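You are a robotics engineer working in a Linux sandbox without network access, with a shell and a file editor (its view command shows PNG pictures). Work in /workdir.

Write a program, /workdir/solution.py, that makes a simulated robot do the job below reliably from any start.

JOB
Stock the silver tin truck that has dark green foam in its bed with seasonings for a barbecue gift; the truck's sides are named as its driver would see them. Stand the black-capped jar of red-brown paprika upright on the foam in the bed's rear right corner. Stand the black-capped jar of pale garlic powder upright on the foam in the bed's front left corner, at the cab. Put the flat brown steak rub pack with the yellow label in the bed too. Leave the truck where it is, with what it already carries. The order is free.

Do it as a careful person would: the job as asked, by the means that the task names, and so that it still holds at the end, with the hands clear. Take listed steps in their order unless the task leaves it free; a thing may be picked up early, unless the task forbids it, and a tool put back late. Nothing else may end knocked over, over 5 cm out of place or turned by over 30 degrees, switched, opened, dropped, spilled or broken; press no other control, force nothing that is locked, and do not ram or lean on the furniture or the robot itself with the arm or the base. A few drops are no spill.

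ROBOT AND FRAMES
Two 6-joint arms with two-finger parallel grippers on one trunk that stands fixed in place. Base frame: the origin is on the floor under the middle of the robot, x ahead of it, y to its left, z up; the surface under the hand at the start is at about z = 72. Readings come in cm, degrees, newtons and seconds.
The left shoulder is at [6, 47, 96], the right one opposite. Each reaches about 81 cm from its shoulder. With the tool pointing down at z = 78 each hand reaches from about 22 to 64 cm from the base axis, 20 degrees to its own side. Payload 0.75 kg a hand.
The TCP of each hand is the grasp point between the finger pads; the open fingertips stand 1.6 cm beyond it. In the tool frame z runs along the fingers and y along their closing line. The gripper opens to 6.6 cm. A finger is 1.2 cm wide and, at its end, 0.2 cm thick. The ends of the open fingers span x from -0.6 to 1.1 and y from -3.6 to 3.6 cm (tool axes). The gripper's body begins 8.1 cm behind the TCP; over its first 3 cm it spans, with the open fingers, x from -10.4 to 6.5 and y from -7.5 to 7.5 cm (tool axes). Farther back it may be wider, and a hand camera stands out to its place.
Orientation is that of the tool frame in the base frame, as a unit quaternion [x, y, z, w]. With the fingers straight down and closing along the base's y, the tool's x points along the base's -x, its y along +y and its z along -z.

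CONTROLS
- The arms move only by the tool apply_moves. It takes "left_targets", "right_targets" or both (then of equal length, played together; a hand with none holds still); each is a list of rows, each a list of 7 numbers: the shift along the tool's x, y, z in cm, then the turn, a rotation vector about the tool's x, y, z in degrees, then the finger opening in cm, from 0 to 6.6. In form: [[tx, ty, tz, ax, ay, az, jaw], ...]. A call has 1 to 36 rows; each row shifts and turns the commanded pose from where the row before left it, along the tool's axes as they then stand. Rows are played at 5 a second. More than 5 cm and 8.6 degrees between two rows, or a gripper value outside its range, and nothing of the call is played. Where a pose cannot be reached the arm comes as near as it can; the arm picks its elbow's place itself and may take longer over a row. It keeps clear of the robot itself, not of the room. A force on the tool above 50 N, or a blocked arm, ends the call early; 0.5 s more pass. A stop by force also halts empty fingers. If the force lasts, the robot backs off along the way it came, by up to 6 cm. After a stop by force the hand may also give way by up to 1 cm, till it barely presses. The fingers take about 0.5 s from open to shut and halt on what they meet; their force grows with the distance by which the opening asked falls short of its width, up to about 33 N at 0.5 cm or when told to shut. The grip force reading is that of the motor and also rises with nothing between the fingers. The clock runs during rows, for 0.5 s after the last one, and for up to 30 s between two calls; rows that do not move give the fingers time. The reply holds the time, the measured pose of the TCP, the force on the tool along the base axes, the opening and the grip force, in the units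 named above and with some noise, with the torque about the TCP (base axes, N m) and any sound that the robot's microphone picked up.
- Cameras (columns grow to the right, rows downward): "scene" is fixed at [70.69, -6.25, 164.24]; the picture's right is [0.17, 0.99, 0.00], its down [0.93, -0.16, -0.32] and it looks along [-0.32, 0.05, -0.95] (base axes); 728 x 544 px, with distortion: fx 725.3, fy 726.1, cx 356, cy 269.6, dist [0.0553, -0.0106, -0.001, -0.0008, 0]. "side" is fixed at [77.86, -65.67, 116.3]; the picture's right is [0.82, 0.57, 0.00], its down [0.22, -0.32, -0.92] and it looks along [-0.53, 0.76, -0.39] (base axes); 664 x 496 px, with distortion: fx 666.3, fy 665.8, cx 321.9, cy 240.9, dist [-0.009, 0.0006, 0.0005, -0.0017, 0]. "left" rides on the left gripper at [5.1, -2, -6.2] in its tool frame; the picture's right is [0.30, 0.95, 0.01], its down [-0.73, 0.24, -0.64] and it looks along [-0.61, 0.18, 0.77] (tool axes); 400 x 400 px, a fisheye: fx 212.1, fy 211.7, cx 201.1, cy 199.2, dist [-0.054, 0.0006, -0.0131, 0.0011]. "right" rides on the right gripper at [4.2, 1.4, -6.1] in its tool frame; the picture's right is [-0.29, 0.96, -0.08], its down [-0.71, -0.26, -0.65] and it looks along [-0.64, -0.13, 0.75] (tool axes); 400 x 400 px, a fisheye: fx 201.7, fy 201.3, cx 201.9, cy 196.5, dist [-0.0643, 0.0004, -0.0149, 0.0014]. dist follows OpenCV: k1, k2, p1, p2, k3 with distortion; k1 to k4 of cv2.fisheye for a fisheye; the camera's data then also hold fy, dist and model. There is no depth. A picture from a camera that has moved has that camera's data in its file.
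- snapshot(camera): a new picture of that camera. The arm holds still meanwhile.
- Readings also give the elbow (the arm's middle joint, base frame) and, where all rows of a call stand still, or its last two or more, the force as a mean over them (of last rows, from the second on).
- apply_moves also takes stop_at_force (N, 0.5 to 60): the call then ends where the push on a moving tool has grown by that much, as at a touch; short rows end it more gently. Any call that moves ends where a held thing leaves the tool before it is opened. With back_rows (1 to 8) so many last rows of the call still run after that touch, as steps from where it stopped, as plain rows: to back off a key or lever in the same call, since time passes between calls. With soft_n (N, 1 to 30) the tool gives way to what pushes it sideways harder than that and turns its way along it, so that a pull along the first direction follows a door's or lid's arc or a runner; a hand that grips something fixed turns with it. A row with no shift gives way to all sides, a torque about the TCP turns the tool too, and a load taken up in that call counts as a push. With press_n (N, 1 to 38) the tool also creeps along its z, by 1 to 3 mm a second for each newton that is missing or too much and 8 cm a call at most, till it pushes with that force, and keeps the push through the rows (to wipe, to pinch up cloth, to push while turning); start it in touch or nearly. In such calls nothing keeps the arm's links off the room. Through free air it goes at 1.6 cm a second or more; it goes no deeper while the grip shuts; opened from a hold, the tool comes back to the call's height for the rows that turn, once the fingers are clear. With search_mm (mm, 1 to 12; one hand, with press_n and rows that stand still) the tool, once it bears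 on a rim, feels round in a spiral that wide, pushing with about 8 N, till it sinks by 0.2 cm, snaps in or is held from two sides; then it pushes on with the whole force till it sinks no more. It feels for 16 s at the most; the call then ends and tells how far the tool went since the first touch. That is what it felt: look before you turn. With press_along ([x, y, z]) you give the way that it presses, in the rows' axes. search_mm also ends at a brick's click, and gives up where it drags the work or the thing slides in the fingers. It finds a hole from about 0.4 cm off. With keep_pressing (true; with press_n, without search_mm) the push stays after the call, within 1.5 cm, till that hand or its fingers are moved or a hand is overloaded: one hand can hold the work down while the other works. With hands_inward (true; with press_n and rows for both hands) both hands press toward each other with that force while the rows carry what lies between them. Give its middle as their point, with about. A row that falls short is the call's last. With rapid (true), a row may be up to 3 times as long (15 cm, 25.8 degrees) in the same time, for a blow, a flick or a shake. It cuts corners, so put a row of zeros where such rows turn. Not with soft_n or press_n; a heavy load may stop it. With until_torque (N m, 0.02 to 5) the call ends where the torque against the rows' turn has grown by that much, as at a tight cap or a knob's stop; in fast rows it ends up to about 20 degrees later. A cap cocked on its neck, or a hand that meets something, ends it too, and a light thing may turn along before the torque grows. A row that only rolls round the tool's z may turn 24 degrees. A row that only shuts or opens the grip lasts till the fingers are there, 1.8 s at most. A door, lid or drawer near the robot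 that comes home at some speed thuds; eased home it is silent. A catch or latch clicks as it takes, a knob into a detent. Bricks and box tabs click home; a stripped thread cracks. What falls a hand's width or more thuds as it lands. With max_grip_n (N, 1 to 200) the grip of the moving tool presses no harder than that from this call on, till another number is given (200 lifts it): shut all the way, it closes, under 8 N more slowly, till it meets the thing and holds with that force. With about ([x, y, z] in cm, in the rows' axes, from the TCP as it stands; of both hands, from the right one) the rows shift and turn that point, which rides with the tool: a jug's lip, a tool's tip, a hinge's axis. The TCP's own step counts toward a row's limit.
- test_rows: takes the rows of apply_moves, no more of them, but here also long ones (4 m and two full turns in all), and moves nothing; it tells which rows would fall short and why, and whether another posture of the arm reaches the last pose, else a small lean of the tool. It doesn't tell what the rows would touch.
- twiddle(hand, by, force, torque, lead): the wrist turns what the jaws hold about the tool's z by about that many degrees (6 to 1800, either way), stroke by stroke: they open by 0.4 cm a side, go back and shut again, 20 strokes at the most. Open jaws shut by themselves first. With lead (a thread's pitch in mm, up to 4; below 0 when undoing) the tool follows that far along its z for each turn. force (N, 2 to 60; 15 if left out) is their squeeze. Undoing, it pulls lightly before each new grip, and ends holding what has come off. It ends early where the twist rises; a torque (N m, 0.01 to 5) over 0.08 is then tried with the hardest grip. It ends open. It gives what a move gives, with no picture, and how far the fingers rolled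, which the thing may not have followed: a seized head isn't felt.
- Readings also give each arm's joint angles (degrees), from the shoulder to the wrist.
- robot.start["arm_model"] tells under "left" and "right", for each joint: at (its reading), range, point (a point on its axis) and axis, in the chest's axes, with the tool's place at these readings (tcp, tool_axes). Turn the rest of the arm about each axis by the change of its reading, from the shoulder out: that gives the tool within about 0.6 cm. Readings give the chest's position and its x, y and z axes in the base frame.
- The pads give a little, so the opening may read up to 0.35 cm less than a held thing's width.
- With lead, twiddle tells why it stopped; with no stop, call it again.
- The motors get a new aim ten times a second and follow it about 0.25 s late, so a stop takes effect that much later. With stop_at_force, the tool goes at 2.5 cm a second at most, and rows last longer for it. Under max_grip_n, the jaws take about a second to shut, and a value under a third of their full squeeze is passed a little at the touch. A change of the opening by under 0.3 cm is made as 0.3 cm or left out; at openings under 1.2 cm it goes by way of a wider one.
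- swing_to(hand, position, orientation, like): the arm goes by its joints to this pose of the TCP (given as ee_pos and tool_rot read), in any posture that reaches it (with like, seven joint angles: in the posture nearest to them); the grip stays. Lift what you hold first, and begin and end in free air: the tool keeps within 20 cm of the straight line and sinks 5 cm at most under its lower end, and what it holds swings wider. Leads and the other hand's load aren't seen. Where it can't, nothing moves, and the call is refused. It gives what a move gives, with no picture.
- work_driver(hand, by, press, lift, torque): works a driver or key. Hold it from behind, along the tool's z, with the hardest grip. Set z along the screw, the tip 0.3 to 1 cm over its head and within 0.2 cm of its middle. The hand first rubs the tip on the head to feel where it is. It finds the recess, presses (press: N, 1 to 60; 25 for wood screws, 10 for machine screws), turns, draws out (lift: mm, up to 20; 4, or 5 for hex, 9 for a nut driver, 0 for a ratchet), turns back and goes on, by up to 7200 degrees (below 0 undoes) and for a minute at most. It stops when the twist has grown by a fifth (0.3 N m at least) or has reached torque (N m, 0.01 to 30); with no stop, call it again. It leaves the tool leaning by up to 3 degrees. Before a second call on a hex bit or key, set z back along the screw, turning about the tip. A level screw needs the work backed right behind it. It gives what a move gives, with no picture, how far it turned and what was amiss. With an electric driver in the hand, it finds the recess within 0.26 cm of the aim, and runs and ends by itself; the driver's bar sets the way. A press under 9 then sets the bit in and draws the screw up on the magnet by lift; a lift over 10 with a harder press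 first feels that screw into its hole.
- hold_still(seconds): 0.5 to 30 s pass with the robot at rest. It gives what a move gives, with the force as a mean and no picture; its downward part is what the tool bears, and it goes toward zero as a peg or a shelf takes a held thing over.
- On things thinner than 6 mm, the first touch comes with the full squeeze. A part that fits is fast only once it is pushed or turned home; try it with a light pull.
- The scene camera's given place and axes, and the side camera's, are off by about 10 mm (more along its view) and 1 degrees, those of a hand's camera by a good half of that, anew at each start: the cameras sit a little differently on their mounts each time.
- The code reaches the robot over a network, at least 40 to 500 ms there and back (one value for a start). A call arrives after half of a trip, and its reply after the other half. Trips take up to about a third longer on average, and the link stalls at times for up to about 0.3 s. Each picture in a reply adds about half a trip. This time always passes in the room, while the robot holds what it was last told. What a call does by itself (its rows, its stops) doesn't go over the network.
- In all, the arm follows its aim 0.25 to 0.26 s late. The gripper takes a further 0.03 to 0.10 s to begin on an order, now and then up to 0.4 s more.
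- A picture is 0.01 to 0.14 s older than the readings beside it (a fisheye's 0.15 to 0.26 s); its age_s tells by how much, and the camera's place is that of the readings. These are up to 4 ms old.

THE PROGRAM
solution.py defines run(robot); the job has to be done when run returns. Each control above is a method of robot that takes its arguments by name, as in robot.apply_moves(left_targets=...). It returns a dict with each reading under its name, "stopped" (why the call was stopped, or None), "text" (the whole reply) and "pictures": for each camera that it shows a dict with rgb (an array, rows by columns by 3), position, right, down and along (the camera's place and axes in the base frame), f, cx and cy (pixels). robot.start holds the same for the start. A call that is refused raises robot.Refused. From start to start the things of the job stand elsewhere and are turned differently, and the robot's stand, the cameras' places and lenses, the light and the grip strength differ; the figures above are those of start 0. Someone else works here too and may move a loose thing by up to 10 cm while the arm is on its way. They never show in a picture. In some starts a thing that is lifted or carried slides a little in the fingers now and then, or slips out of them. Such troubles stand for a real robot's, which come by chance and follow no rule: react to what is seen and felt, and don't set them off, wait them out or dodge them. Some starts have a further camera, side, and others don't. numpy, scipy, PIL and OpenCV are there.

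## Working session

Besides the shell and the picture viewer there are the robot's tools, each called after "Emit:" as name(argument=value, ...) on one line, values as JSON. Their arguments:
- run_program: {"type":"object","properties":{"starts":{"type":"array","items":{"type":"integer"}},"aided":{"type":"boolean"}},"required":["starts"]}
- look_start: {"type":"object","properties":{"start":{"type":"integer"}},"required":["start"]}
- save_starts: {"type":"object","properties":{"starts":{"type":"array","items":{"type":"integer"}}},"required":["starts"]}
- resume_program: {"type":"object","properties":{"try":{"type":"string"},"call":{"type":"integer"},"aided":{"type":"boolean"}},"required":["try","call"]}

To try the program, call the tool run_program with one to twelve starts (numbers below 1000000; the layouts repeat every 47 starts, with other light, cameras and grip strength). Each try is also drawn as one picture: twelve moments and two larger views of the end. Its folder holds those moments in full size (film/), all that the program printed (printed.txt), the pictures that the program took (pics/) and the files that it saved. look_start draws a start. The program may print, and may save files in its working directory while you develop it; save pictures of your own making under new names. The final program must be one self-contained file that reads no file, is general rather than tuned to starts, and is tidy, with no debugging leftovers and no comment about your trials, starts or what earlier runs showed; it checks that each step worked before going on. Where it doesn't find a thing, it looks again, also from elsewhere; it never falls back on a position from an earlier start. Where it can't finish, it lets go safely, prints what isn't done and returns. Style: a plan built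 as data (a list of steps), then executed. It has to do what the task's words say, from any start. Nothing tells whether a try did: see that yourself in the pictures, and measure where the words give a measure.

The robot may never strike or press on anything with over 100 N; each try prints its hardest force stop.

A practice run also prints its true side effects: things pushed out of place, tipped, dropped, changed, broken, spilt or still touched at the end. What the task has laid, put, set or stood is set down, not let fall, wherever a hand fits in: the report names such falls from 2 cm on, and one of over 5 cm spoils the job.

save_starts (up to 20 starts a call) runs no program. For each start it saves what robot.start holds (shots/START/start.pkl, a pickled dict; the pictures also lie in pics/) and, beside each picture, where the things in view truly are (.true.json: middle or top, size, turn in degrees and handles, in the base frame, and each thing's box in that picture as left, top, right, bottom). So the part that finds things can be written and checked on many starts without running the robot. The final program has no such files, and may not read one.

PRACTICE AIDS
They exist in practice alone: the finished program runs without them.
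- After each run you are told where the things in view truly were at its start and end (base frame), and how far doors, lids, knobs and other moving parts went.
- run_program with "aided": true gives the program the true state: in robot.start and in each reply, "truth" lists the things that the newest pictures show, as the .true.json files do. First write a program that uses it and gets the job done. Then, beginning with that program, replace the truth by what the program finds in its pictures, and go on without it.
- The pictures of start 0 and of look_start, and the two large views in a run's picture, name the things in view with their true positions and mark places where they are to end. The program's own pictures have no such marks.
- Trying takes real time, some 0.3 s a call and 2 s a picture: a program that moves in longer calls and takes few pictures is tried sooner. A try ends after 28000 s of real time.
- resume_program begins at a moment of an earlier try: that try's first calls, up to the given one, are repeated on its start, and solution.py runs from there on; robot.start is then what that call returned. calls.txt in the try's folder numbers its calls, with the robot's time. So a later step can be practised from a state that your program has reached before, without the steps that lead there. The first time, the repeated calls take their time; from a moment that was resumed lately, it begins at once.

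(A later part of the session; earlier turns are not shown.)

View /workdir/view/a.png

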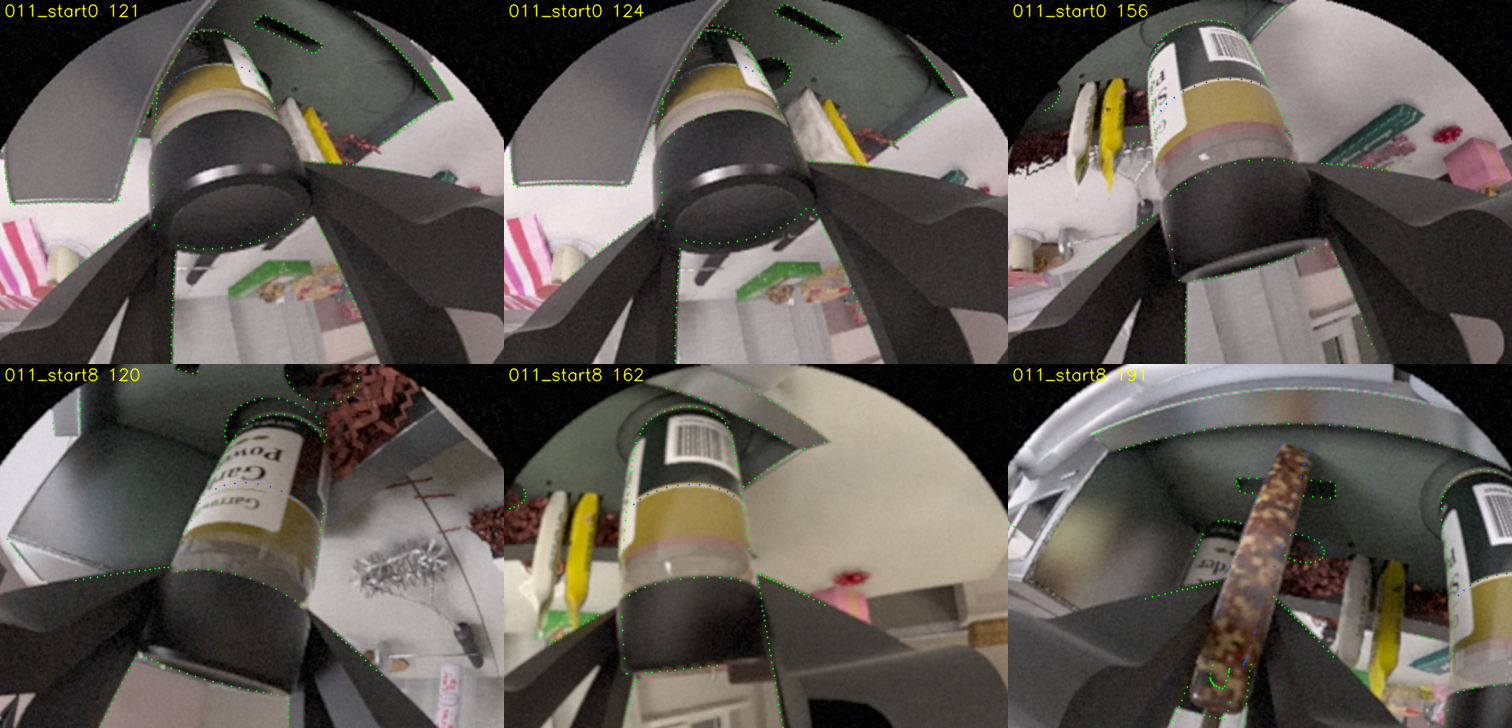

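```bash
cd /workdir && wc -l src/*.py && cat src/a_geometry.py src/b_shapes.py
```

```text
  164 src/a_geometry.py
  226 src/b_shapes.py
   99 src/c_view.py
  324 src/d_world.py
  119 src/e_finder.py
  129 src/f_rig.py
  151 src/g_planner.py
  298 src/h_job.py
 1510 total
"""Stock the tin gift truck with a jar of paprika, a jar of garlic powder and a steak rub pack.

Outline models of the truck, the goods and the fingers are matched to every picture. One Kalman
filter turns the matches into the places of the things and the errors of arms and cameras.
Lengths are in cm and angles in degrees; poses are 4 x 4 matrices.
"""
import collections
import copy
import itertools
import time
from dataclasses import dataclass

import cv2
import numpy as np
from scipy.optimize import approx_fprime, least_squares, lsq_linear
from scipy.spatial.transform import Rotation

HANDS = ("left", "right")
OPEN = 6.6
BASE_PLATE = np.array([[(-40, -70, 0), (17, 70, 84)]])     # the box on which the arms are mounted
X, Y, Z = np.eye(3)


# ---------------------------------------------------------------- geometry

def unit(vectors):
    return vectors / (np.linalg.norm(vectors, axis=-1, keepdims=True) + 1e-12)


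def pose_of(position=(0, 0, 0), rotation=np.eye(3)):
    pose = np.eye(4)
    pose[:3, :3], pose[:3, 3] = rotation, position
    return pose


def shift(x=0.0, y=0.0, z=0.0):
    return pose_of((x, y, z))


def turn(vector):
    return pose_of(rotation=cv2.Rodrigues(np.radians(vector))[0])


def twist(six):
    return shift(*six[:3]) @ turn(six[3:])


def turn_of(pose):
    return Rotation.from_matrix(pose[:3, :3]).as_rotvec(degrees=True)


def apply(pose, points):
    return np.asarray(points, float) @ pose[:3, :3].T + pose[:3, 3]


def relative(base, pose):
    return np.linalg.solve(base, pose)


def bearing(vector):
    return np.degrees(np.arctan2(vector[1], vector[0]))


def level(angle):
    """Horizontal unit vectors with these bearings."""
    angle = np.radians(angle)
    return np.stack([np.cos(angle), np.sin(angle), 0 * angle], -1)


def wrap(angle, period=360):
    return (angle + period / 2) % period - period / 2


def lean(pose):
    return np.degrees(np.arccos(np.clip(pose[2, 2], -1, 1)))


def distance(a, b):
    return np.linalg.norm(a[:3, 3] - b[:3, 3])


def blend(a, b, part):
    pose = a @ turn(part * turn_of(relative(a, b)))
    pose[:3, 3] += part * (b[:3, 3] - a[:3, 3])
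    return pose


def tool_pose(position, heading, tilt):
    """Fingers down, then tipped towards the heading; they close along a level line."""
    return shift(*position) @ turn(heading * Z) @ turn((180 - tilt) * Y)


class Chain:
    """Kinematics of one arm."""

    def __init__(self, model, chest):
        self.used = np.linalg.norm(model["axis"], axis=1) > 0.5
        self.rest = np.array(model["at"])[self.used]
        self.limits = np.array(model["range"])[self.used]
        self.points = apply(chest, model["point"])[self.used]
        self.axes = unit(np.array(model["axis"])[self.used]) @ chest[:3, :3].T
        tool_axes = Rotation.from_matrix(np.transpose(model["tool_axes"]))
        self.tool = chest @ pose_of(model["tcp"], tool_axes.as_matrix())
        self.shoulder = self.points[1]

    def links(self, joints):
        """The tool's pose, and the point and the axis of each joint."""
        pose, points, axes = np.eye(4), [], []
        for point, axis, angle in zip(self.points, self.axes, joints - self.rest):
            points.append(apply(pose, point))
            axes.append(pose[:3, :3] @ axis)
            hinge = turn(axis * angle)
            hinge[:3, 3] = point - hinge[:3, :3] @ point
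            pose = pose @ hinge
        return pose @ self.tool, np.array(points), np.array(axes)

    def forward(self, joints):
        return self.links(joints)[0]

    def inverse(self, target, joints):
        """The joint angles near the given ones that come closest to the target."""
        joints = np.array(joints, float)
        for _ in range(40):
            pose, points, axes = self.links(joints)
            spin = cv2.Rodrigues(target[:3, :3] @ pose[:3, :3].T)[0].ravel()
            error = np.r_[target[:3, 3] - pose[:3, 3], 20 * spin]
            if np.linalg.norm(error) < 2e-3:
                break
            rates = np.c_[np.cross(axes, pose[:3, 3] - points), 20 * axes]
            step = np.degrees(np.linalg.solve(rates @ rates.T + 0.3 * np.eye(6), rates @ error))
            joints += step / max(1, np.abs(step).max() / 25)
        return joints

    def posture(self, target):
        """The joint angles, elbow up and wrist bent down, that reach the target, or None."""
        _, points, _ = self.links(self.rest)
        wrist = apply(target @ np.linalg.inv(self.tool), points[4]) - self.shoulder
        upper, fore = np.linalg.norm(points[[2, 4]] - points[[1, 2]], axis=1)
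        if not 18 < np.linalg.norm(wrist) < upper + fore - 0.3:
            return None

        def arm_angles(span):
            length = np.linalg.norm(span)
            at_shoulder = np.arccos((upper ** 2 + length ** 2 - fore ** 2) / (2 * upper * length))
            at_elbow = np.arccos((upper ** 2 + fore ** 2 - length ** 2) / (2 * upper * fore))
            return np.array([self.axes[0, 2] * bearing(span),
                             -np.degrees(np.arcsin(span[2] / length) + at_shoulder), -np.degrees(at_elbow)])

        joints = np.r_[self.rest[:3] + arm_angles(wrist) - arm_angles(points[4] - self.shoulder), 0, 0, 0]
        straight, _, axes = self.links(joints)
        frame = np.column_stack([axes[3], axes[4], np.cross(axes[3], axes[4])])
        bend = Rotation.from_matrix(frame.T @ target[:3, :3] @ straight[:3, :3].T @ frame)
        joints[3:] = bend.as_euler("XYX", degrees=True) * (1, 1, np.sign(axes[3] @ axes[5]))
        return joints if np.all((joints > self.limits[:, 0]) & (joints < self.limits[:, 1])) else None

    def glide(self, first, last, step):
        """Joint angles that take the tool along a straight line, starting and ending gently."""
        start, end = self.forward(first), self.forward(last)
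        count = int(max(distance(start, end) / step, np.abs(last - first).max() / 5)) + 1
        path = []
        for part in (1 - np.cos(np.linspace(0, np.pi, count + 1)[1:])) / 2:
            joints = first + part * (last - first)
            path.append(self.inverse(pose_of(blend(start, end, part)[:3, 3], self.forward(joints)[:3, :3]), joints))


# ---------------------------------------------------------------- shapes

BRIGHT, COOL = 0, 1     # the picture channels in which edges are sought

# Ranges of log brightness, log red/green and log green/blue, all relative to the table.
COLOURS = {
    "black": [(-4.0, -0.05, -0.05), (-1.15, 0.09, 0.09)],
    "neutral": [(-4.0, -0.06, -0.05), (1.0, 0.05, 0.08)],
    "brown": [(-1.3, 0.09, 0.07), (-0.3, 0.38, 0.34)],
    "warm": [(-1.4, 0.02, 0.11), (0.1, 0.35, 1.5)],
    "cold": [(-4.0, -1.0, -1.0), (1.0, 0.04, 0.18)],
    "foam": [(-1.6, -0.22, 0.05), (-0.7, -0.1, 0.18)],
    "tin": [(-1.0, -0.06, -0.05), (-0.35, 0.01, 0.04)],
    "bare": [(-0.3, -0.04, -0.04), (1.0, 0.04, 0.04)],
}


@dataclass
class Edge:
    """Points along an edge, their tangents, and the side on which the channel is lower."""
    points: np.ndarray
    tangents: np.ndarray
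    low_side: np.ndarray
    channel: int = BRIGHT


def lattice(xs, ys, zs):
    return np.array(list(itertools.product(xs, ys, zs)), float)


def line(start, end, low_side, channel=BRIGHT, spacing=0.35):
    start, span = np.array(start, float), np.subtract(end, start)
    count = max(3, int(np.linalg.norm(span) / spacing))
    points = start + np.outer((np.arange(count) + 0.5) / count, span)
    return Edge(points, np.tile(unit(span), (count, 1)), np.tile(low_side, (count, 1)), channel)


def arc(centre, radius, first, last, inward=1, upward=0, channel=BRIGHT):
    count = max(3, int(np.radians(last - first) * radius / 0.3))
    angles = first + (last - first) * (np.arange(count) + 0.5) / count
    spokes = level(angles)
    return Edge(centre + radius * spokes, level(angles + 90), upward * Z - inward * spokes, channel)


def box_outline(eye, box, channel=BRIGHT):
    """The edges of a box that stand against the background."""
    box = np.array(box, float)
    facing = np.array([eye < box[0], eye > box[1]])
    edges = []
    for axis, a, b in itertools.product(range(3), (0, 1), (0, 1)):
        i, j = (axis + 1) % 3, (axis + 2) % 3
        if facing[a, i] != facing[b, j]:
            ends, inward = box.copy(), np.zeros(3)
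            ends[:, i], ends[:, j] = box[a, i], box[b, j]
            inward[[i, j]] = 1 - 2 * a, 1 - 2 * b
            edges.append(line(*ends, inward, channel))
    return edges


def crossings(origins, directions, boxes):
    """How far along each ray it enters and leaves each box."""
    reach = (boxes - origins[:, None, None]) / (directions[:, None, None] + 1e-9)
    return reach.min(2).max(2), reach.max(2).min(2)


def beside(edges, eye, box):
    """Those parts of the edges that the eye sees neither before nor behind the box."""
    parts = []
    for edge in edges:
        enter, leave = crossings(edge.points, eye - edge.points, box[None])
        keep = enter[:, 0] > leave[:, 0]
        parts.append(Edge(edge.points[keep], edge.tangents[keep], edge.low_side[keep], edge.channel))
    return parts


@dataclass
class Hold:
    """A way to take a thing near its top."""
    spins: tuple    # the hand's headings in the thing's frame
    width: float
    depth: float    # of the grasp point below the top
    retreat: float  # of the hand from that point
    cost: float


class Shape:
    """A model with edges(eye) and, if it is searched for, coloured patches(eyes)."""
    stretches = np.zeros((0, 3))    # the ways in which its size varies
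    stretch_spread = []
    least_match = 0.45              # the share of its edges that a picture has to show
    foot = 0.0                      # the height of its origin over what it stands on
    screens = np.zeros((0, 2, 3))   # boxes that hide what is behind them
    solids = np.zeros((0, 2, 3))    # boxes that the hands keep out of
    is_round = False


class Truck(Shape):
    """Origin in the middle of the foam's top, x towards the cab, y to the driver's left."""
    stretches, stretch_spread = np.ones((1, 3)), [0.025]
    foot = 4.55
    bed = np.array([8.05, 5.25])
    key_point, key_colour = np.array([0, -1.5, 0]), "foam"
    postures = [np.eye(4)]
    screens = np.array([
        [(8.15, -5.2, -3), (12.7, 5.2, 6.65)], [(12.4, -4.9, -3), (17.7, 4.9, 2.6)],
        [(-7.8, -5.1, -3.5), (8.3, 5.1, -0.3)], [(-7.95, -5.1, -1), (-7.9, 5.1, 1.1)],
        [(-7.8, 5.25, -1), (7.9, 5.3, 1.1)], [(-7.8, -5.3, -1), (7.9, -5.25, 1.1)],
        [(-7.8, -6.2, 1.3), (7.9, -5.8, 1.35)], [(-3.5, 2.1, 0), (0, 5.1, 6.7)],
        [(0, 4.3, 0), (6.2, 6.6, 2.8)], [(-8.2, 3.2, 0), (-3, 5.1, 1.4)]])
    solids = np.array([
        [(8.05, -5.4, -5), (13, 5.4, 6.8)], [(13, -7, -5), (19.5, 7, 3.3)], [(-8.3, -7.5, -5), (13, 7.5, -0.3)],
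        [(-8.3, -6.5, -1), (-8.05, 6.5, 1.5)], [(-8.3, -6.5, -1), (8, -5.25, 1.7)],
        [(-8.3, 4.8, -1), (8, 6.5, 2.9)], [(-3.6, 2.0, 0), (0, 5.2, 6.9)]])

    def edges(self, eye):
        slot = np.array([(0.57, -2.12, -0.14), (4.46, -2.12, -0.14), (4.46, -1.28, -0.14), (0.57, -1.28, -0.14)])
        edges = [line(a, b, np.cross(Z, b - a)) for a, b in zip(slot, np.roll(slot, -1, axis=0))]
        edges += [arc((2.23, 2.47, -0.14), 1.17, 0, 360), arc((5.86, 2.69, -0.14), 2.08, 0, 360),
                  line((-8.07, -5.29, 1.29), (-8.07, 5.29, 1.29), X)]
        for side in (-1, 1):
            inner, outer = np.array([(0, side * 5.29, 1.24), (0, side * 6.49, 1.66)])
            edges += [line(rim - 7.8 * X, rim + 7.8 * X, inner - outer) for rim in (inner, outer)]
            edges.append(line(inner - 8.16 * X, outer - 8.16 * X, X))
        cab = box_outline(eye, [(8.08, -5.36, 2), (12.92, 5.36, 6.75)])
        hood = box_outline(eye, [(13.2, -5.22, 0), (18.35, 5.22, 2.77)])
        roof = [edge for edge in cab if edge.points[0, 2] > 6]
        pillar = [edge for edge in cab if edge.tangents[0, 2] and edge.points[0, 0] < 9 and edge.points[0, 1] > 0]
        return edges + roof + pillar + [edge for edge in hood if edge.points[0, 2] > 2 and edge.points[-1, 0] > 14]

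    def patches(self, eyes):
        return [("foam", lattice([-7, -4], [-4, -1, 1.5], [0])), ("foam", lattice([0, 3, 5.5], [-4, 0], [0])),
                ("tin", lattice([9, 12], [-4, 0, 4], [6.7])), ("tin", lattice([15, 17.3], [-4, 0, 4], [2.9]))]


class Jar(Shape):
    """Origin in the middle of the foot. The spice shows between the cap and the label's mustard band."""
    stretches, stretch_spread = np.array([(1, 1, 1), (0, 0, 1)]), [0.05, 0.012]
    is_round = True
    height = 9.12
    key_point, key_colour = 8.4 * Z, "black"
    postures = [np.eye(4), shift(z=2.0) @ turn(90 * X)]
    screens = solids = np.array([[(-1.9, -1.9, 0), (1.9, 1.9, 9.3)]])
    holds = [Hold(range(0, 360, 10), 4.2, depth, 0, cost) for depth, cost in ((1.1, 0), (0.5, 0.8), (-0.1, 2))]

    def __init__(self, red):
        self.red = red

    def edges(self, eye):
        towards = bearing(eye)
        half = np.degrees(np.arccos(min(1, 2.0 / np.hypot(*eye[:2]))))
        near, far = (towards - half, towards + half), (towards + half, towards + 360 - half)
        edges = [arc(self.height * Z, 2.03, *(far if eye[2] > self.height else near), 1, -1)]
        if half > 30:
            front = towards - 0.7 * half, towards + 0.7 * half
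            edges += [arc(0.1 * Z, 1.87, *(far if eye[2] < 0 else near), 1, 1),
                      arc(7.26 * Z, 2.02, *front, 0, 1), arc(4.49 * Z, 1.97, *front, 0, 1, COOL)]
            for out in level(np.array(near)):
                edges += [line(2.02 * out + 7.4 * Z, 2.02 * out + 8.9 * Z, -out),
                          line(1.97 * out + 0.4 * Z, 1.97 * out + 6.1 * Z, -out)]
        return edges

    def skin(self, eye, across, up):
        return 1.97 * level(bearing(eye) + 52 * across) + np.multiply.outer(4.2 + 3.9 * up, Z)

    def front(self, eyes, heights):
        """Points at these heights on the side that faces each eye."""
        spokes = level(bearing(eyes.T)[:, None] + np.linspace(-50, 50, 5))
        return np.concatenate([1.97 * spokes + height * Z for height in heights], axis=1)

    def patches(self, eyes):
        return [("black", lattice([-0.9, 0.9], [-0.9, 0.9], [8.7])), ("black", self.front(eyes, [8.2])),
                ("warm", self.front(eyes, [5.3, 6.4])), ("neutral", self.front(eyes, [1.2, 3.2]))]


class Pack(Shape):
    """Origin in the middle of the foot, x along its width; a thin seam stands on its top."""
    stretches, stretch_spread = np.array([(1, 0, 0), (0, 0, 1)]), [0.035, 0.035]
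    least_match = 0.38
    height = 8.5
    key_point, key_colour = 5.5 * Z, "brown"
    postures = [np.eye(4), shift(z=0.58) @ turn(90 * X), shift(z=1.78) @ turn(90 * Y)]
    screens = solids = np.array([[(-1.85, -0.6, 0), (1.85, 0.6, 8.7)]])
    holds = [Hold((0, 180), 1.2, 1.8, 0, 0), Hold((90, 270), 3.7, 1.8, 0, 1.5), Hold((90, 270), 3.7, 3, 1.5, 3)]
    body = np.array([(-1.74, -0.5, 0.03), (1.74, 0.5, 7.73)])
    seam = np.array([(-1.77, -0.16, 7.9), (1.77, 0.16, 8.45)])

    def edges(self, eye):
        outline = box_outline(eye, self.body) + box_outline(eye, self.body, COOL)
        return beside(outline, eye, self.seam) + beside(box_outline(eye, self.seam), eye, self.body)

    def skin(self, eye, across, up):
        diagonal = np.array([-1.45, 0.4, 0]) * np.sign(eye)
        inner = np.outer(across, diagonal) + np.outer(3.9 + 3.6 * up, Z)
        outward = (eye - inner) * (1, 1, 0)
        return inner + outward * crossings(inner, outward, self.body[None])[1]

    def patches(self, eyes):
        across = level(bearing(eyes.T) + 90)[:, None]
        flank, spine = across * (1.6 + 1.4 * np.abs(across[..., :1])), lattice([0], [0], [0, 2, 4, 6])
        return [("brown", lattice([-1.3, 0, 1.3], [0], [4.5, 6, 7.3])), ("warm", lattice([-1.3, 0, 1.3], [0], [1, 2.6])),
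                ("cold", spine + flank), ("cold", spine - flank)]


class Fingers(Shape):
    """Both fingers of a hand, in the tool's frame."""
    least_match = 0.55
    middle = 0.35   # where the pads' middle lies along x

    def __init__(self, opening):
        self.half = opening / 2
        slabs = np.array([[(-0.4 - 0.15 * back, self.half - 0.15, 0.8 - back),
                           (1.3 + 0.2 * back, self.half + 0.8 + 0.5 * back, 1.8 - back)] for back in range(10)])
        self.screens = np.vstack([slabs, slabs * (1, -1, 1)])
        corners = np.vstack([lattice([-0.2 - 0.22 * back, 0.9 + 0.22 * back],
                                     [self.half, self.half + 0.2 + 0.38 * back], [1.6 - back])
                             for back in (0, 0.7, 1.5, 2.5, 3.5, 5, 7)])
        self.corners = np.vstack([corners, corners * (1, -1, 1)])

    def edges(self, eye):
        lines = np.array([[(-0.05, -0.03, 1.6), (0.75, -0.03, 1.6), -Z],
                          [(-0.07, -0.03, 1.5), (-1.65, 0.39, -3), (1, 0.2, 0)],
                          [(0.99, -0.02, 1.5), (1.73, 1.4, -2), (-1, -1, 0)]])
        lines[:, :2, 1] += self.half
        return [line(*parts, spacing=0.2) for parts in np.vstack([lines, lines * (1, -1, 1)])]
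```

```bash
cd /workdir && cat src/c_view.py src/d_world.py
```

```text
# ---------------------------------------------------------------- pictures

def sample(image, pixels):
    """Interpolated values at an array of pixel positions; zero outside the picture."""
    flat = pixels.reshape(-1, 2).astype(np.float32)
    padded = np.zeros((len(flat) // 1024 + 1, 1024, 2), np.float32)
    padded.reshape(-1, 2)[:len(flat)] = flat
    values = cv2.remap(image, padded, None, cv2.INTER_LINEAR)
    depth = image.shape[2:]
    return values.reshape((-1,) + depth)[:len(flat)].reshape(pixels.shape[:-1] + depth)


class View:
    """A picture, its lens, and the joint angles and openings of both arms at that moment."""

    def __init__(self, camera, picture, joints, openings):
        self.camera, self.picture, self.joints, self.openings = camera, picture, joints, openings
        self.pose = camera_pose(picture)
        self.focal = np.array([picture["f"], picture.get("fy", picture["f"])])
        self.centre = np.array([picture["cx"], picture["cy"]])
        self.distortion = picture.get("dist", np.zeros(5))
        self.fisheye = picture.get("model") == "fisheye"
        self.rgb = np.asarray(picture["rgb"], np.float32)
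        bright = cv2.GaussianBlur(self.rgb.mean(2), (0, 0), 0.7)
        smooth = cv2.GaussianBlur(self.rgb, (0, 0), 1.0)
        self.inside = np.zeros_like(bright)
        self.inside[3:-3, 3:-3] = 1
        if self.fisheye:
            rows, columns = np.indices(bright.shape)
            rim = np.linalg.norm(self.project(apply(turn(62 * Y), Z)) - self.centre)
            self.inside *= np.hypot(columns - self.centre[0], rows - self.centre[1]) < rim
        lit = (self.inside > 0) & (bright > np.median(bright[self.inside > 0]))
        self.white = np.median(smooth[lit], axis=0)
        balanced = smooth * self.white.mean() / self.white
        self.channels = np.dstack([bright, balanced[..., 2] - balanced[..., 0]])
        self.shades = np.log(bright + 18)
        self.gain = self.inside / (bright + 18)
        red, green, blue = np.moveaxis(np.log(smooth / self.white + 0.04), 2, 0)
        self.tints = np.dstack([(red + green + blue) / 3, red - green, green - blue])
        self.colour_maps = {}

    def colour(self, name):
        """How well each pixel fits this colour, from 0 to 1."""
        if name not in self.colour_maps:
            excess = (self.tints - np.clip(self.tints, *COLOURS[name])) / (0.25, 0.04, 0.06)
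            self.colour_maps[name] = (self.inside * np.exp(-np.sum(excess ** 2, 2))).astype(np.float32)
        return self.colour_maps[name]

    def project(self, points):
        """Pixels of points that are given in the camera's frame."""
        x, y, z = np.moveaxis(points, -1, 0)
        if self.fisheye:
            radius = np.hypot(x, y) + 1e-9
            angle = np.arctan2(radius, z)
            bend = np.polyval([*self.distortion[::-1], 1], np.minimum(angle, 1.3) ** 2)
            plane = points[..., :2] * (angle * bend / radius)[..., None]
        else:
            k1, k2, p1, p2, k3 = self.distortion
            x, y = np.clip([x, y] / np.maximum(z, 1e-3), -2, 2)
            square = x * x + y * y
            bend = np.polyval([k3, k2, k1, 1], np.minimum(square, 1))
            plane = np.stack([x * bend + 2 * p1 * x * y + p2 * (square + 2 * x * x),
                              y * bend + 2 * p2 * x * y + p1 * (square + 2 * y * y)], -1)
        return plane * self.focal + self.centre

    def contrasts(self, pixels):
        """How much brighter the first pixel of each pair is than the second, from -1 to 1."""
        first, second = sample(self.shades, pixels)
        return np.tanh((first - second) / 0.3)

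    def slopes(self, channel, blur):
        """The gradient of a channel in relation to the local brightness."""
        image = cv2.GaussianBlur(self.channels[..., channel], (0, 0), blur)
        gradient = np.dstack([cv2.Sobel(image, cv2.CV_32F, 1, 0), cv2.Sobel(image, cv2.CV_32F, 0, 1)])
        return gradient * (self.gain * np.hypot(1, blur) / 8).astype(np.float32)[..., None]

    def find_edges(self, pixels, normals, channels, reach):
        """The offset of the likeliest rising edge along each normal, and its strength (0 to 1)."""
        offsets = np.arange(-reach - 1, reach + 1.1, 0.5)
        across = pixels[:, None] + offsets[:, None] * normals[:, None]
        along = np.multiply.outer([-1.5, 0, 1.5], normals @ [[0, 1], [-1, 0]])[:, :, None]
        index = np.arange(len(pixels))
        profile = sample(self.channels, across + along).mean(0)[index, :, channels]
        slope = profile[:, 2:] - profile[:, :-2]
        before, middle, after = slope[:, :-2], slope[:, 1:-1], slope[:, 2:]
        strength = middle * sample(self.gain, across[:, 2:-2])
        strength *= (middle >= before) & (middle > after) & (strength > 0.012)
        offsets = offsets[2:-2]
        best = index, np.argmax(strength * np.exp(-(offsets / reach) ** 2), axis=1)
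        curve = np.minimum(before[best] - 2 * middle[best] + after[best], -1e-6)
        fraction = np.clip(0.25 * (before[best] - after[best]) / curve, -0.5, 0.5)
        return offsets[best[1]] + fraction, np.minimum(strength[best] / 0.06, 1)


def camera_pose(picture):
    axes = np.column_stack([picture["right"], picture["down"], picture["along"]])
    return pose_of(picture["position"], Rotation.from_matrix(axes).as_matrix())


# ---------------------------------------------------------------- estimation

class Belief:
    """A Gaussian over named groups of unknowns."""

    def __init__(self):
        self.slots, self.mean, self.cov = {}, np.zeros(0), np.zeros((0, 0))

    def reset(self, key, spread, mean=0.0):
        if key not in self.slots:
            self.slots[key] = len(self.mean) + np.arange(len(spread))
            self.mean, self.cov = (np.pad(a, (0, len(spread))) for a in (self.mean, self.cov))
        slot = self.slots[key]
        self.mean[slot] = mean
        self.cov[slot] = self.cov[:, slot] = 0
        self.loosen(key, spread)

    def loosen(self, key, spread):
        self.cov[self.slots[key], self.slots[key]] += np.square(spread)

    def __getitem__(self, key):
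        return self.mean[self.slots[key]]

    def modes(self, keys):
        """The indices of these groups, and independent ways in which they and the rest may err."""
        index = np.concatenate([self.slots[key] for key in dict.fromkeys(keys)])
        index = index[self.cov[index, index] > 1e-12]
        variances, axes = np.linalg.eigh(self.cov[np.ix_(index, index)])
        return index, self.cov[:, index] @ axes / np.sqrt(np.maximum(variances, 1e-12))


@dataclass
class Thing:
    """A shape at a pose relative to its carrier: the table, the truck or a hand."""
    shape: object
    carrier: str
    pose: np.ndarray


class World:
    """What is known of the things and of the errors of the arms and the cameras."""
    JOINT_ERROR = [1.2, 0.8, 0.8, 3.0, 2.5, 3.0]
    JOINT_PLAY = [0.04, 0.04, 0.04, 0.15, 0.12, 0.15]

    def __init__(self, chains, mounts):
        self.chains, self.mounts = chains, mounts
        self.things, self.belief, self.current = {}, Belief(), None
        self.random = np.random.default_rng(0)
        self.belief.reset("table", [1.5], 72.0)
        self.belief.reset(("scene", "mount"), [1.2, 1.2, 2.0, 1.2, 1.2, 1.0])
        for hand in HANDS:
            self.belief.reset((hand, "mount"), [0.45, 0.45, 0.6, 0.5, 0.5, 0.5])
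            self.belief.reset((hand, "joints"), self.JOINT_ERROR)
        self.forget_play()

    def forget_play(self):
        """The play in the joints is new after every move."""
        self.current = None
        for hand in HANDS:
            self.belief.reset((hand, "play"), self.JOINT_PLAY)

    def attend(self, view):
        """Take up the state of the hands in this view."""
        if view is not self.current:
            self.forget_play()
            self.current = view
            for hand in HANDS:
                self.put((hand, "fingers"), Fingers(view.openings[hand]), hand, np.eye(4), [0.05] * 3 + [0.3] * 3)

    def put(self, name, shape, carrier, pose, spread):
        """Start afresh on where a thing is; what is known of its size stays."""
        if (name, "size") not in self.belief.slots:
            self.belief.reset((name, "size"), shape.stretch_spread)
        self.belief.reset((name, "pose"), spread)
        self.things[name] = Thing(shape, carrier, pose)

    def hand_over(self, name, carrier, moment, pose=None):
        """From now on the thing, where it is or at this pose, moves with this carrier."""
        pose = self.pose(name, moment) if pose is None else pose
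        self.put(name, self.things[name].shape, carrier, relative(self.pose(carrier, moment), pose), np.zeros(6))

    def joint_error(self, hand):
        return self.belief[hand, "joints"] + self.belief[hand, "play"]

    def scale(self, name):
        if name == "table":
            return np.ones(3)
        return 1 + self.belief[name, "size"] @ self.things[name].shape.stretches

    def pose(self, name, moment=None):
        """The true pose of the table, a hand or a thing; the moment holds the arms' readings."""
        if name == "table":
            return shift(z=self.belief["table"][0])
        if name in HANDS:
            return self.chains[name].forward(moment.joints[name] + self.joint_error(name))
        thing = self.things[name]
        return self.pose(thing.carrier, moment) @ self.hold(name) @ shift(z=thing.shape.foot * self.scale(name)[2])

    def hold(self, name):
        """A thing's pose relative to its carrier."""
        return self.things[name].pose @ twist(self.belief[name, "pose"])

    def load(self, hand):
        """The name of what this hand holds, if anything."""
        held = [name for name, thing in self.things.items() if thing.carrier == hand and name != (hand, "fingers")]
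        return held[0] if held else None

    def placement(self, name, moment=None):
        """The map from a thing's model to the base frame, with its size."""
        return self.pose(name, moment) @ np.diag([*self.scale(name), 1])

    def camera(self, view):
        name = view.camera
        given = self.pose(name, view) @ self.mounts[name] if name in HANDS else view.pose
        return given @ twist(self.belief[name, "mount"])

    def unknowns(self, name):
        """The groups of unknowns on which the pose of this camera, hand or thing depends."""
        if name == "table":
            return [name]
        if name in HANDS:
            return [(name, "mount"), (name, "joints"), (name, "play")]
        if name in self.things:
            return [(name, "pose"), (name, "size")] + self.unknowns(self.things[name].carrier)
        return [(name, "mount")]

    def pixels(self, view, points):
        return view.project(apply(np.linalg.inv(self.camera(view)), points))

    def unscreened(self, eyes, points, ignore, moment=None):
        """Which lines of sight pass by the base plate and the things; at a given moment, by the fingers too."""
        screens = [(self.placement(name, moment), thing.shape.screens) for name, thing in self.things.items()
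                   if name not in ignore and (moment or thing.carrier not in HANDS)]
        clear = True
        for placement, boxes in screens + [(np.eye(4), BASE_PLATE)]:
            starts, ends = (apply(np.linalg.inv(placement), ends) for ends in (points, eyes))
            enter, leave = crossings(starts, ends - starts, boxes)
            clear = clear & np.all(np.minimum(leave, 1) < np.maximum(enter, 0.002), axis=1)
        return clear

    def in_sight(self, view, points, ignore=()):
        """Which of these points are in the picture and not hidden by a thing or an arm."""
        eye = self.camera(view)[:3, 3]
        seen = (sample(view.inside, self.pixels(view, points)) > 0.99) & self.unscreened(eye, points, ignore, view)
        for hand in HANDS:
            if hand != view.camera:
                tool, joints, _ = self.chains[hand].links(view.joints[hand])
                limb = np.vstack([np.linspace(joints[1], joints[2], 6), np.linspace(joints[2], joints[4], 7),
                                  apply(tool, [(0, 0, -16), (0, 4, -10), (0, -4, -10), (-7, 0, -10)])])
                miss = np.linalg.norm(np.cross(unit(points - eye)[:, None], limb - eye), axis=2)
                seen &= miss.min(1) > 5.5
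        return seen

    def match(self, view, name, leniency=0.0):
        """Fit a thing to a picture and learn from it. Gives the quality, or 0 if it is not there."""
        self.attend(view)
        fit = self.last = Fit(self, view, name)
        if fit.quality < self.things[name].shape.least_match - leniency or fit.surprise > 6:
            return 0.0
        self.belief.mean, self.belief.cov = fit.mean, fit.cov
        return fit.quality

    def calibrate(self, views):
        """Match a hand's fingers, then the truck in that order of its views which explains them best."""
        view = views[0]
        brightest = dict(view.picture, rgb=np.max([other.rgb for other in views], axis=0))
        self.match(View(view.camera, brightest, view.joints, view.openings), (view.camera, "fingers"))
        self.fq = self.last.quality
        before, outcomes = self.belief, []
        for first in range(len(views)):
            self.belief = copy.deepcopy(before)
            qualities = [self.match(view, "truck") for view in views[first:] + views[:first]]
            outcomes.append((np.mean(qualities), self.belief))
        self.oq = [o[0] for o in outcomes]
        quality, self.belief = max(outcomes, key=lambda outcome: outcome[0])
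        self.current = None
        return quality


class Fit:
    """The best match of one thing's edges to one picture that the belief allows."""

    def __init__(self, world, view, name):
        self.world, self.view, self.name = world, view, name
        self.quality, self.surprise = 0.0, 0.0
        self.mean, self.cov = world.belief.mean, world.belief.cov
        self.gather()
        if len(self.points) >= 20:
            keys = world.unknowns(view.camera) + world.unknowns(name)
            self.index, self.modes = world.belief.modes(keys)
            self.refine(self.search())

    def gather(self):
        """Collect the model's edge points that the picture should show."""
        placement = self.world.placement(self.name, self.view)
        eye = relative(placement, self.world.camera(self.view))[:3, 3]
        shape = self.world.things[self.name].shape
        edges = shape.edges(eye)
        points, tangents, low = (np.vstack([getattr(edge, part) for edge in edges])
                                 for part in ("points", "tangents", "low_side"))
        owner = np.repeat(np.arange(len(edges)), [len(edge.points) for edge in edges])
        ignore = () if isinstance(shape, Truck) else (self.name,)
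        seen = self.world.in_sight(self.view, apply(placement, points), ignore)
        handed = np.sum(np.cross(points - eye, tangents) * low, 1)
        self.points, self.tangents = points[seen], (tangents * np.sign(handed)[:, None])[seen]
        self.channels = np.array([edge.channel for edge in edges])[owner[seen]]
        model_error = 0.03 * self.view.focal[0] / np.linalg.norm(self.points - eye, axis=1)
        crowd = np.maximum(np.bincount(owner[seen])[owner[seen]] / 3, 2)
        self.trust = 1 / ((0.3 ** 2 + model_error ** 2) * crowd)

    def pixels(self, mean, points):
        belief = self.world.belief
        kept, belief.mean = belief.mean, mean
        to_camera = relative(self.world.camera(self.view), self.world.placement(self.name, self.view))
        belief.mean = kept
        return self.view.project(apply(to_camera, points))

    def outline(self, amounts):
        """Pixels and normals of the edge points, given so much of each mode."""
        mean = self.world.belief.mean + self.modes @ amounts
        pixels, ahead = self.pixels(mean, np.array([self.points, self.points + 0.02 * self.tangents]))
        return pixels, unit(ahead - pixels) @ [[0, -1], [1, 0]]

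    def rates(self, amounts):
        """How the pixels move with each mode."""
        mean = self.world.belief.mean + self.modes @ amounts
        nudges = 1e-4 * np.eye(len(mean))[self.index]
        moved = np.stack([self.pixels(mean + nudge, self.points) for nudge in nudges], -1)
        return (moved - self.pixels(mean, self.points)[..., None]) / 1e-4 @ self.modes[self.index]

    def search(self):
        """A random search, from coarse to fine, along the modes that move the outline most."""
        start = np.zeros(self.modes.shape[1])
        (pixels, normals), rates = self.outline(start), self.rates(start)
        across = np.einsum("ni,nik->nk", normals, rates) / np.sqrt(len(pixels))
        _, spreads, axes = np.linalg.svd(across, full_matrices=False)
        spreads, axes = spreads[spreads > 0.5], axes[spreads > 0.5]
        if not len(spreads):
            return start
        motion = (rates @ axes.T).reshape(-1, len(spreads)).T.astype(np.float32)
        count = int(np.clip(30 * np.prod(1 + spreads), 300, 12000))
        guesses = 1.3 * self.world.random.normal(size=(count, len(spreads)))
        weights = np.sqrt(self.trust) / np.sqrt(self.trust).sum()
        for blur in (2.5, 1.8, 1.2, 0.8, 0.5):
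            moved = pixels.astype(np.float32) + (guesses.astype(np.float32) @ motion).reshape(len(guesses), -1, 2)
            scores = -0.004 * np.sum(guesses ** 2, 1)
            for channel in np.unique(self.channels):
                own = self.channels == channel
                slope = np.einsum("gni,ni->gn", sample(self.view.slopes(channel, blur), moved[:, own]), normals[own])
                scores += np.clip(slope / 0.08, 0, 1) @ weights[own]
            best = guesses[np.argsort(-scores)[:30]]
            steps = self.world.random.normal(size=(40,) + best.shape) * np.minimum(0.6 * blur / spreads, 0.7)
            guesses = np.vstack([best, *(best + steps)])
        return best[0] @ axes

    def refine(self, amounts):
        """An iterated Kalman update that pays little heed to stray edges."""
        rates = self.rates(amounts)
        for reach in (4, 3, 2, 2):
            pixels, normals = self.outline(amounts)
            offsets, strength = self.view.find_edges(pixels, normals, self.channels, reach)
            across = np.einsum("ni,nik->nk", normals, rates)
            wanted = offsets + across @ amounts
            for _ in range(5):
                misses = wanted - across @ amounts
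                weighted = across.T * (self.trust * strength / (1 + (misses / (0.5 * reach)) ** 2) ** 2)
                remaining = np.linalg.inv(weighted @ across + np.eye(len(amounts)))
                amounts = remaining @ weighted @ wanted
        self.quality = np.average(strength * (np.abs(misses) < 1.0), weights=np.sqrt(self.trust))
        self.surprise = np.linalg.norm(amounts)
        self.mean = self.mean + self.modes @ amounts
        self.cov = self.cov - self.modes @ (np.eye(len(amounts)) - remaining) @ self.modes.T
        self.dbg = (pixels + offsets[:, None] * normals, normals, strength, misses)


class Pattern:
    """The print on a thing as one hand's camera saw it: the contrasts between pairs of points on its skin."""
    SLIP = np.array([0.3, 0.1, 0.5, 1.5, 4.0, 2.0])     # how a held thing may move, in the tool's frame
    TIP = np.array([0.15, 0.15, 0.15, 3.0, 3.0, 3.0])   # and a standing one, in its own

    def __init__(self, world, view, name):
        self.world, self.name = world, name
        placement = world.placement(name, view)
        eye = relative(placement, world.camera(view))[:3, 3]
        spans = world.random.normal(size=(3000, 2)) * world.random.choice([0.015, 0.035, 0.08], (3000, 1)) * (2.5, 1)
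        spots = np.clip(world.random.uniform(-1, 1, (3000, 2)) + [spans, -spans], -1, 1)
        self.pairs = np.array([world.things[name].shape.skin(eye, *ends.T) for ends in spots])
        self.pairs = self.pairs[:, self.shown(view)]
        self.contrasts = view.contrasts(world.pixels(view, apply(placement, self.pairs)))

    def shown(self, view):
        points = apply(self.world.placement(self.name, view), self.pairs)
        return np.all([self.world.in_sight(view, ends, [self.name]) for ends in points], axis=0)

    def follow(self, view):
        """Move the thing to where this picture of the same camera shows its print. Tells whether it does."""
        world, carrier, shown = self.world, self.world.things[self.name].carrier, self.shown(view)
        self.note = 0.0, shown.sum()
        if shown.sum() < 400:
            return False
        pose = world.pose(self.name, view)
        frame, spread = (world.pose(carrier, view), self.SLIP) if carrier in HANDS else (pose, self.TIP)
        to_camera = relative(world.camera(view), frame)
        pairs = apply(relative(frame, world.placement(self.name, view)), self.pairs[:, shown])
        wanted = self.contrasts[shown]

        def residuals(amounts, count=None):
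            seen = view.contrasts(view.project(apply(to_camera @ twist(amounts * spread), pairs[:, :count])))
            return np.r_[unit(seen) - unit(wanted[:count]), 0.05 * amounts]

        def polish(start, count=None):
            return least_squares(residuals, start, lambda at, _: approx_fprime(at, residuals, 0.02, count),
                                 args=[count], max_nfev=20)

        guesses = world.random.normal(size=(1500, 6)) * np.linspace(0, 1.5, 1500)[:, None]
        guesses[1::2, :3] -= world.random.uniform(0, 3.5, (750, 1)) * frame[2, :3] * spread[2] / spread[:3]
        starts = sorted(guesses, key=lambda guess: np.linalg.norm(residuals(guess, 400)))[:8]
        fit = polish(min((polish(start, 800) for start in starts), key=lambda rough: rough.cost).x)
        self.note = 1 - fit.cost, fit.x * spread
        if found := 1 - fit.cost > 0.45:
            world.hand_over(self.name, carrier, view, frame @ twist(fit.x * spread) @ relative(frame, pose))
        return found
```

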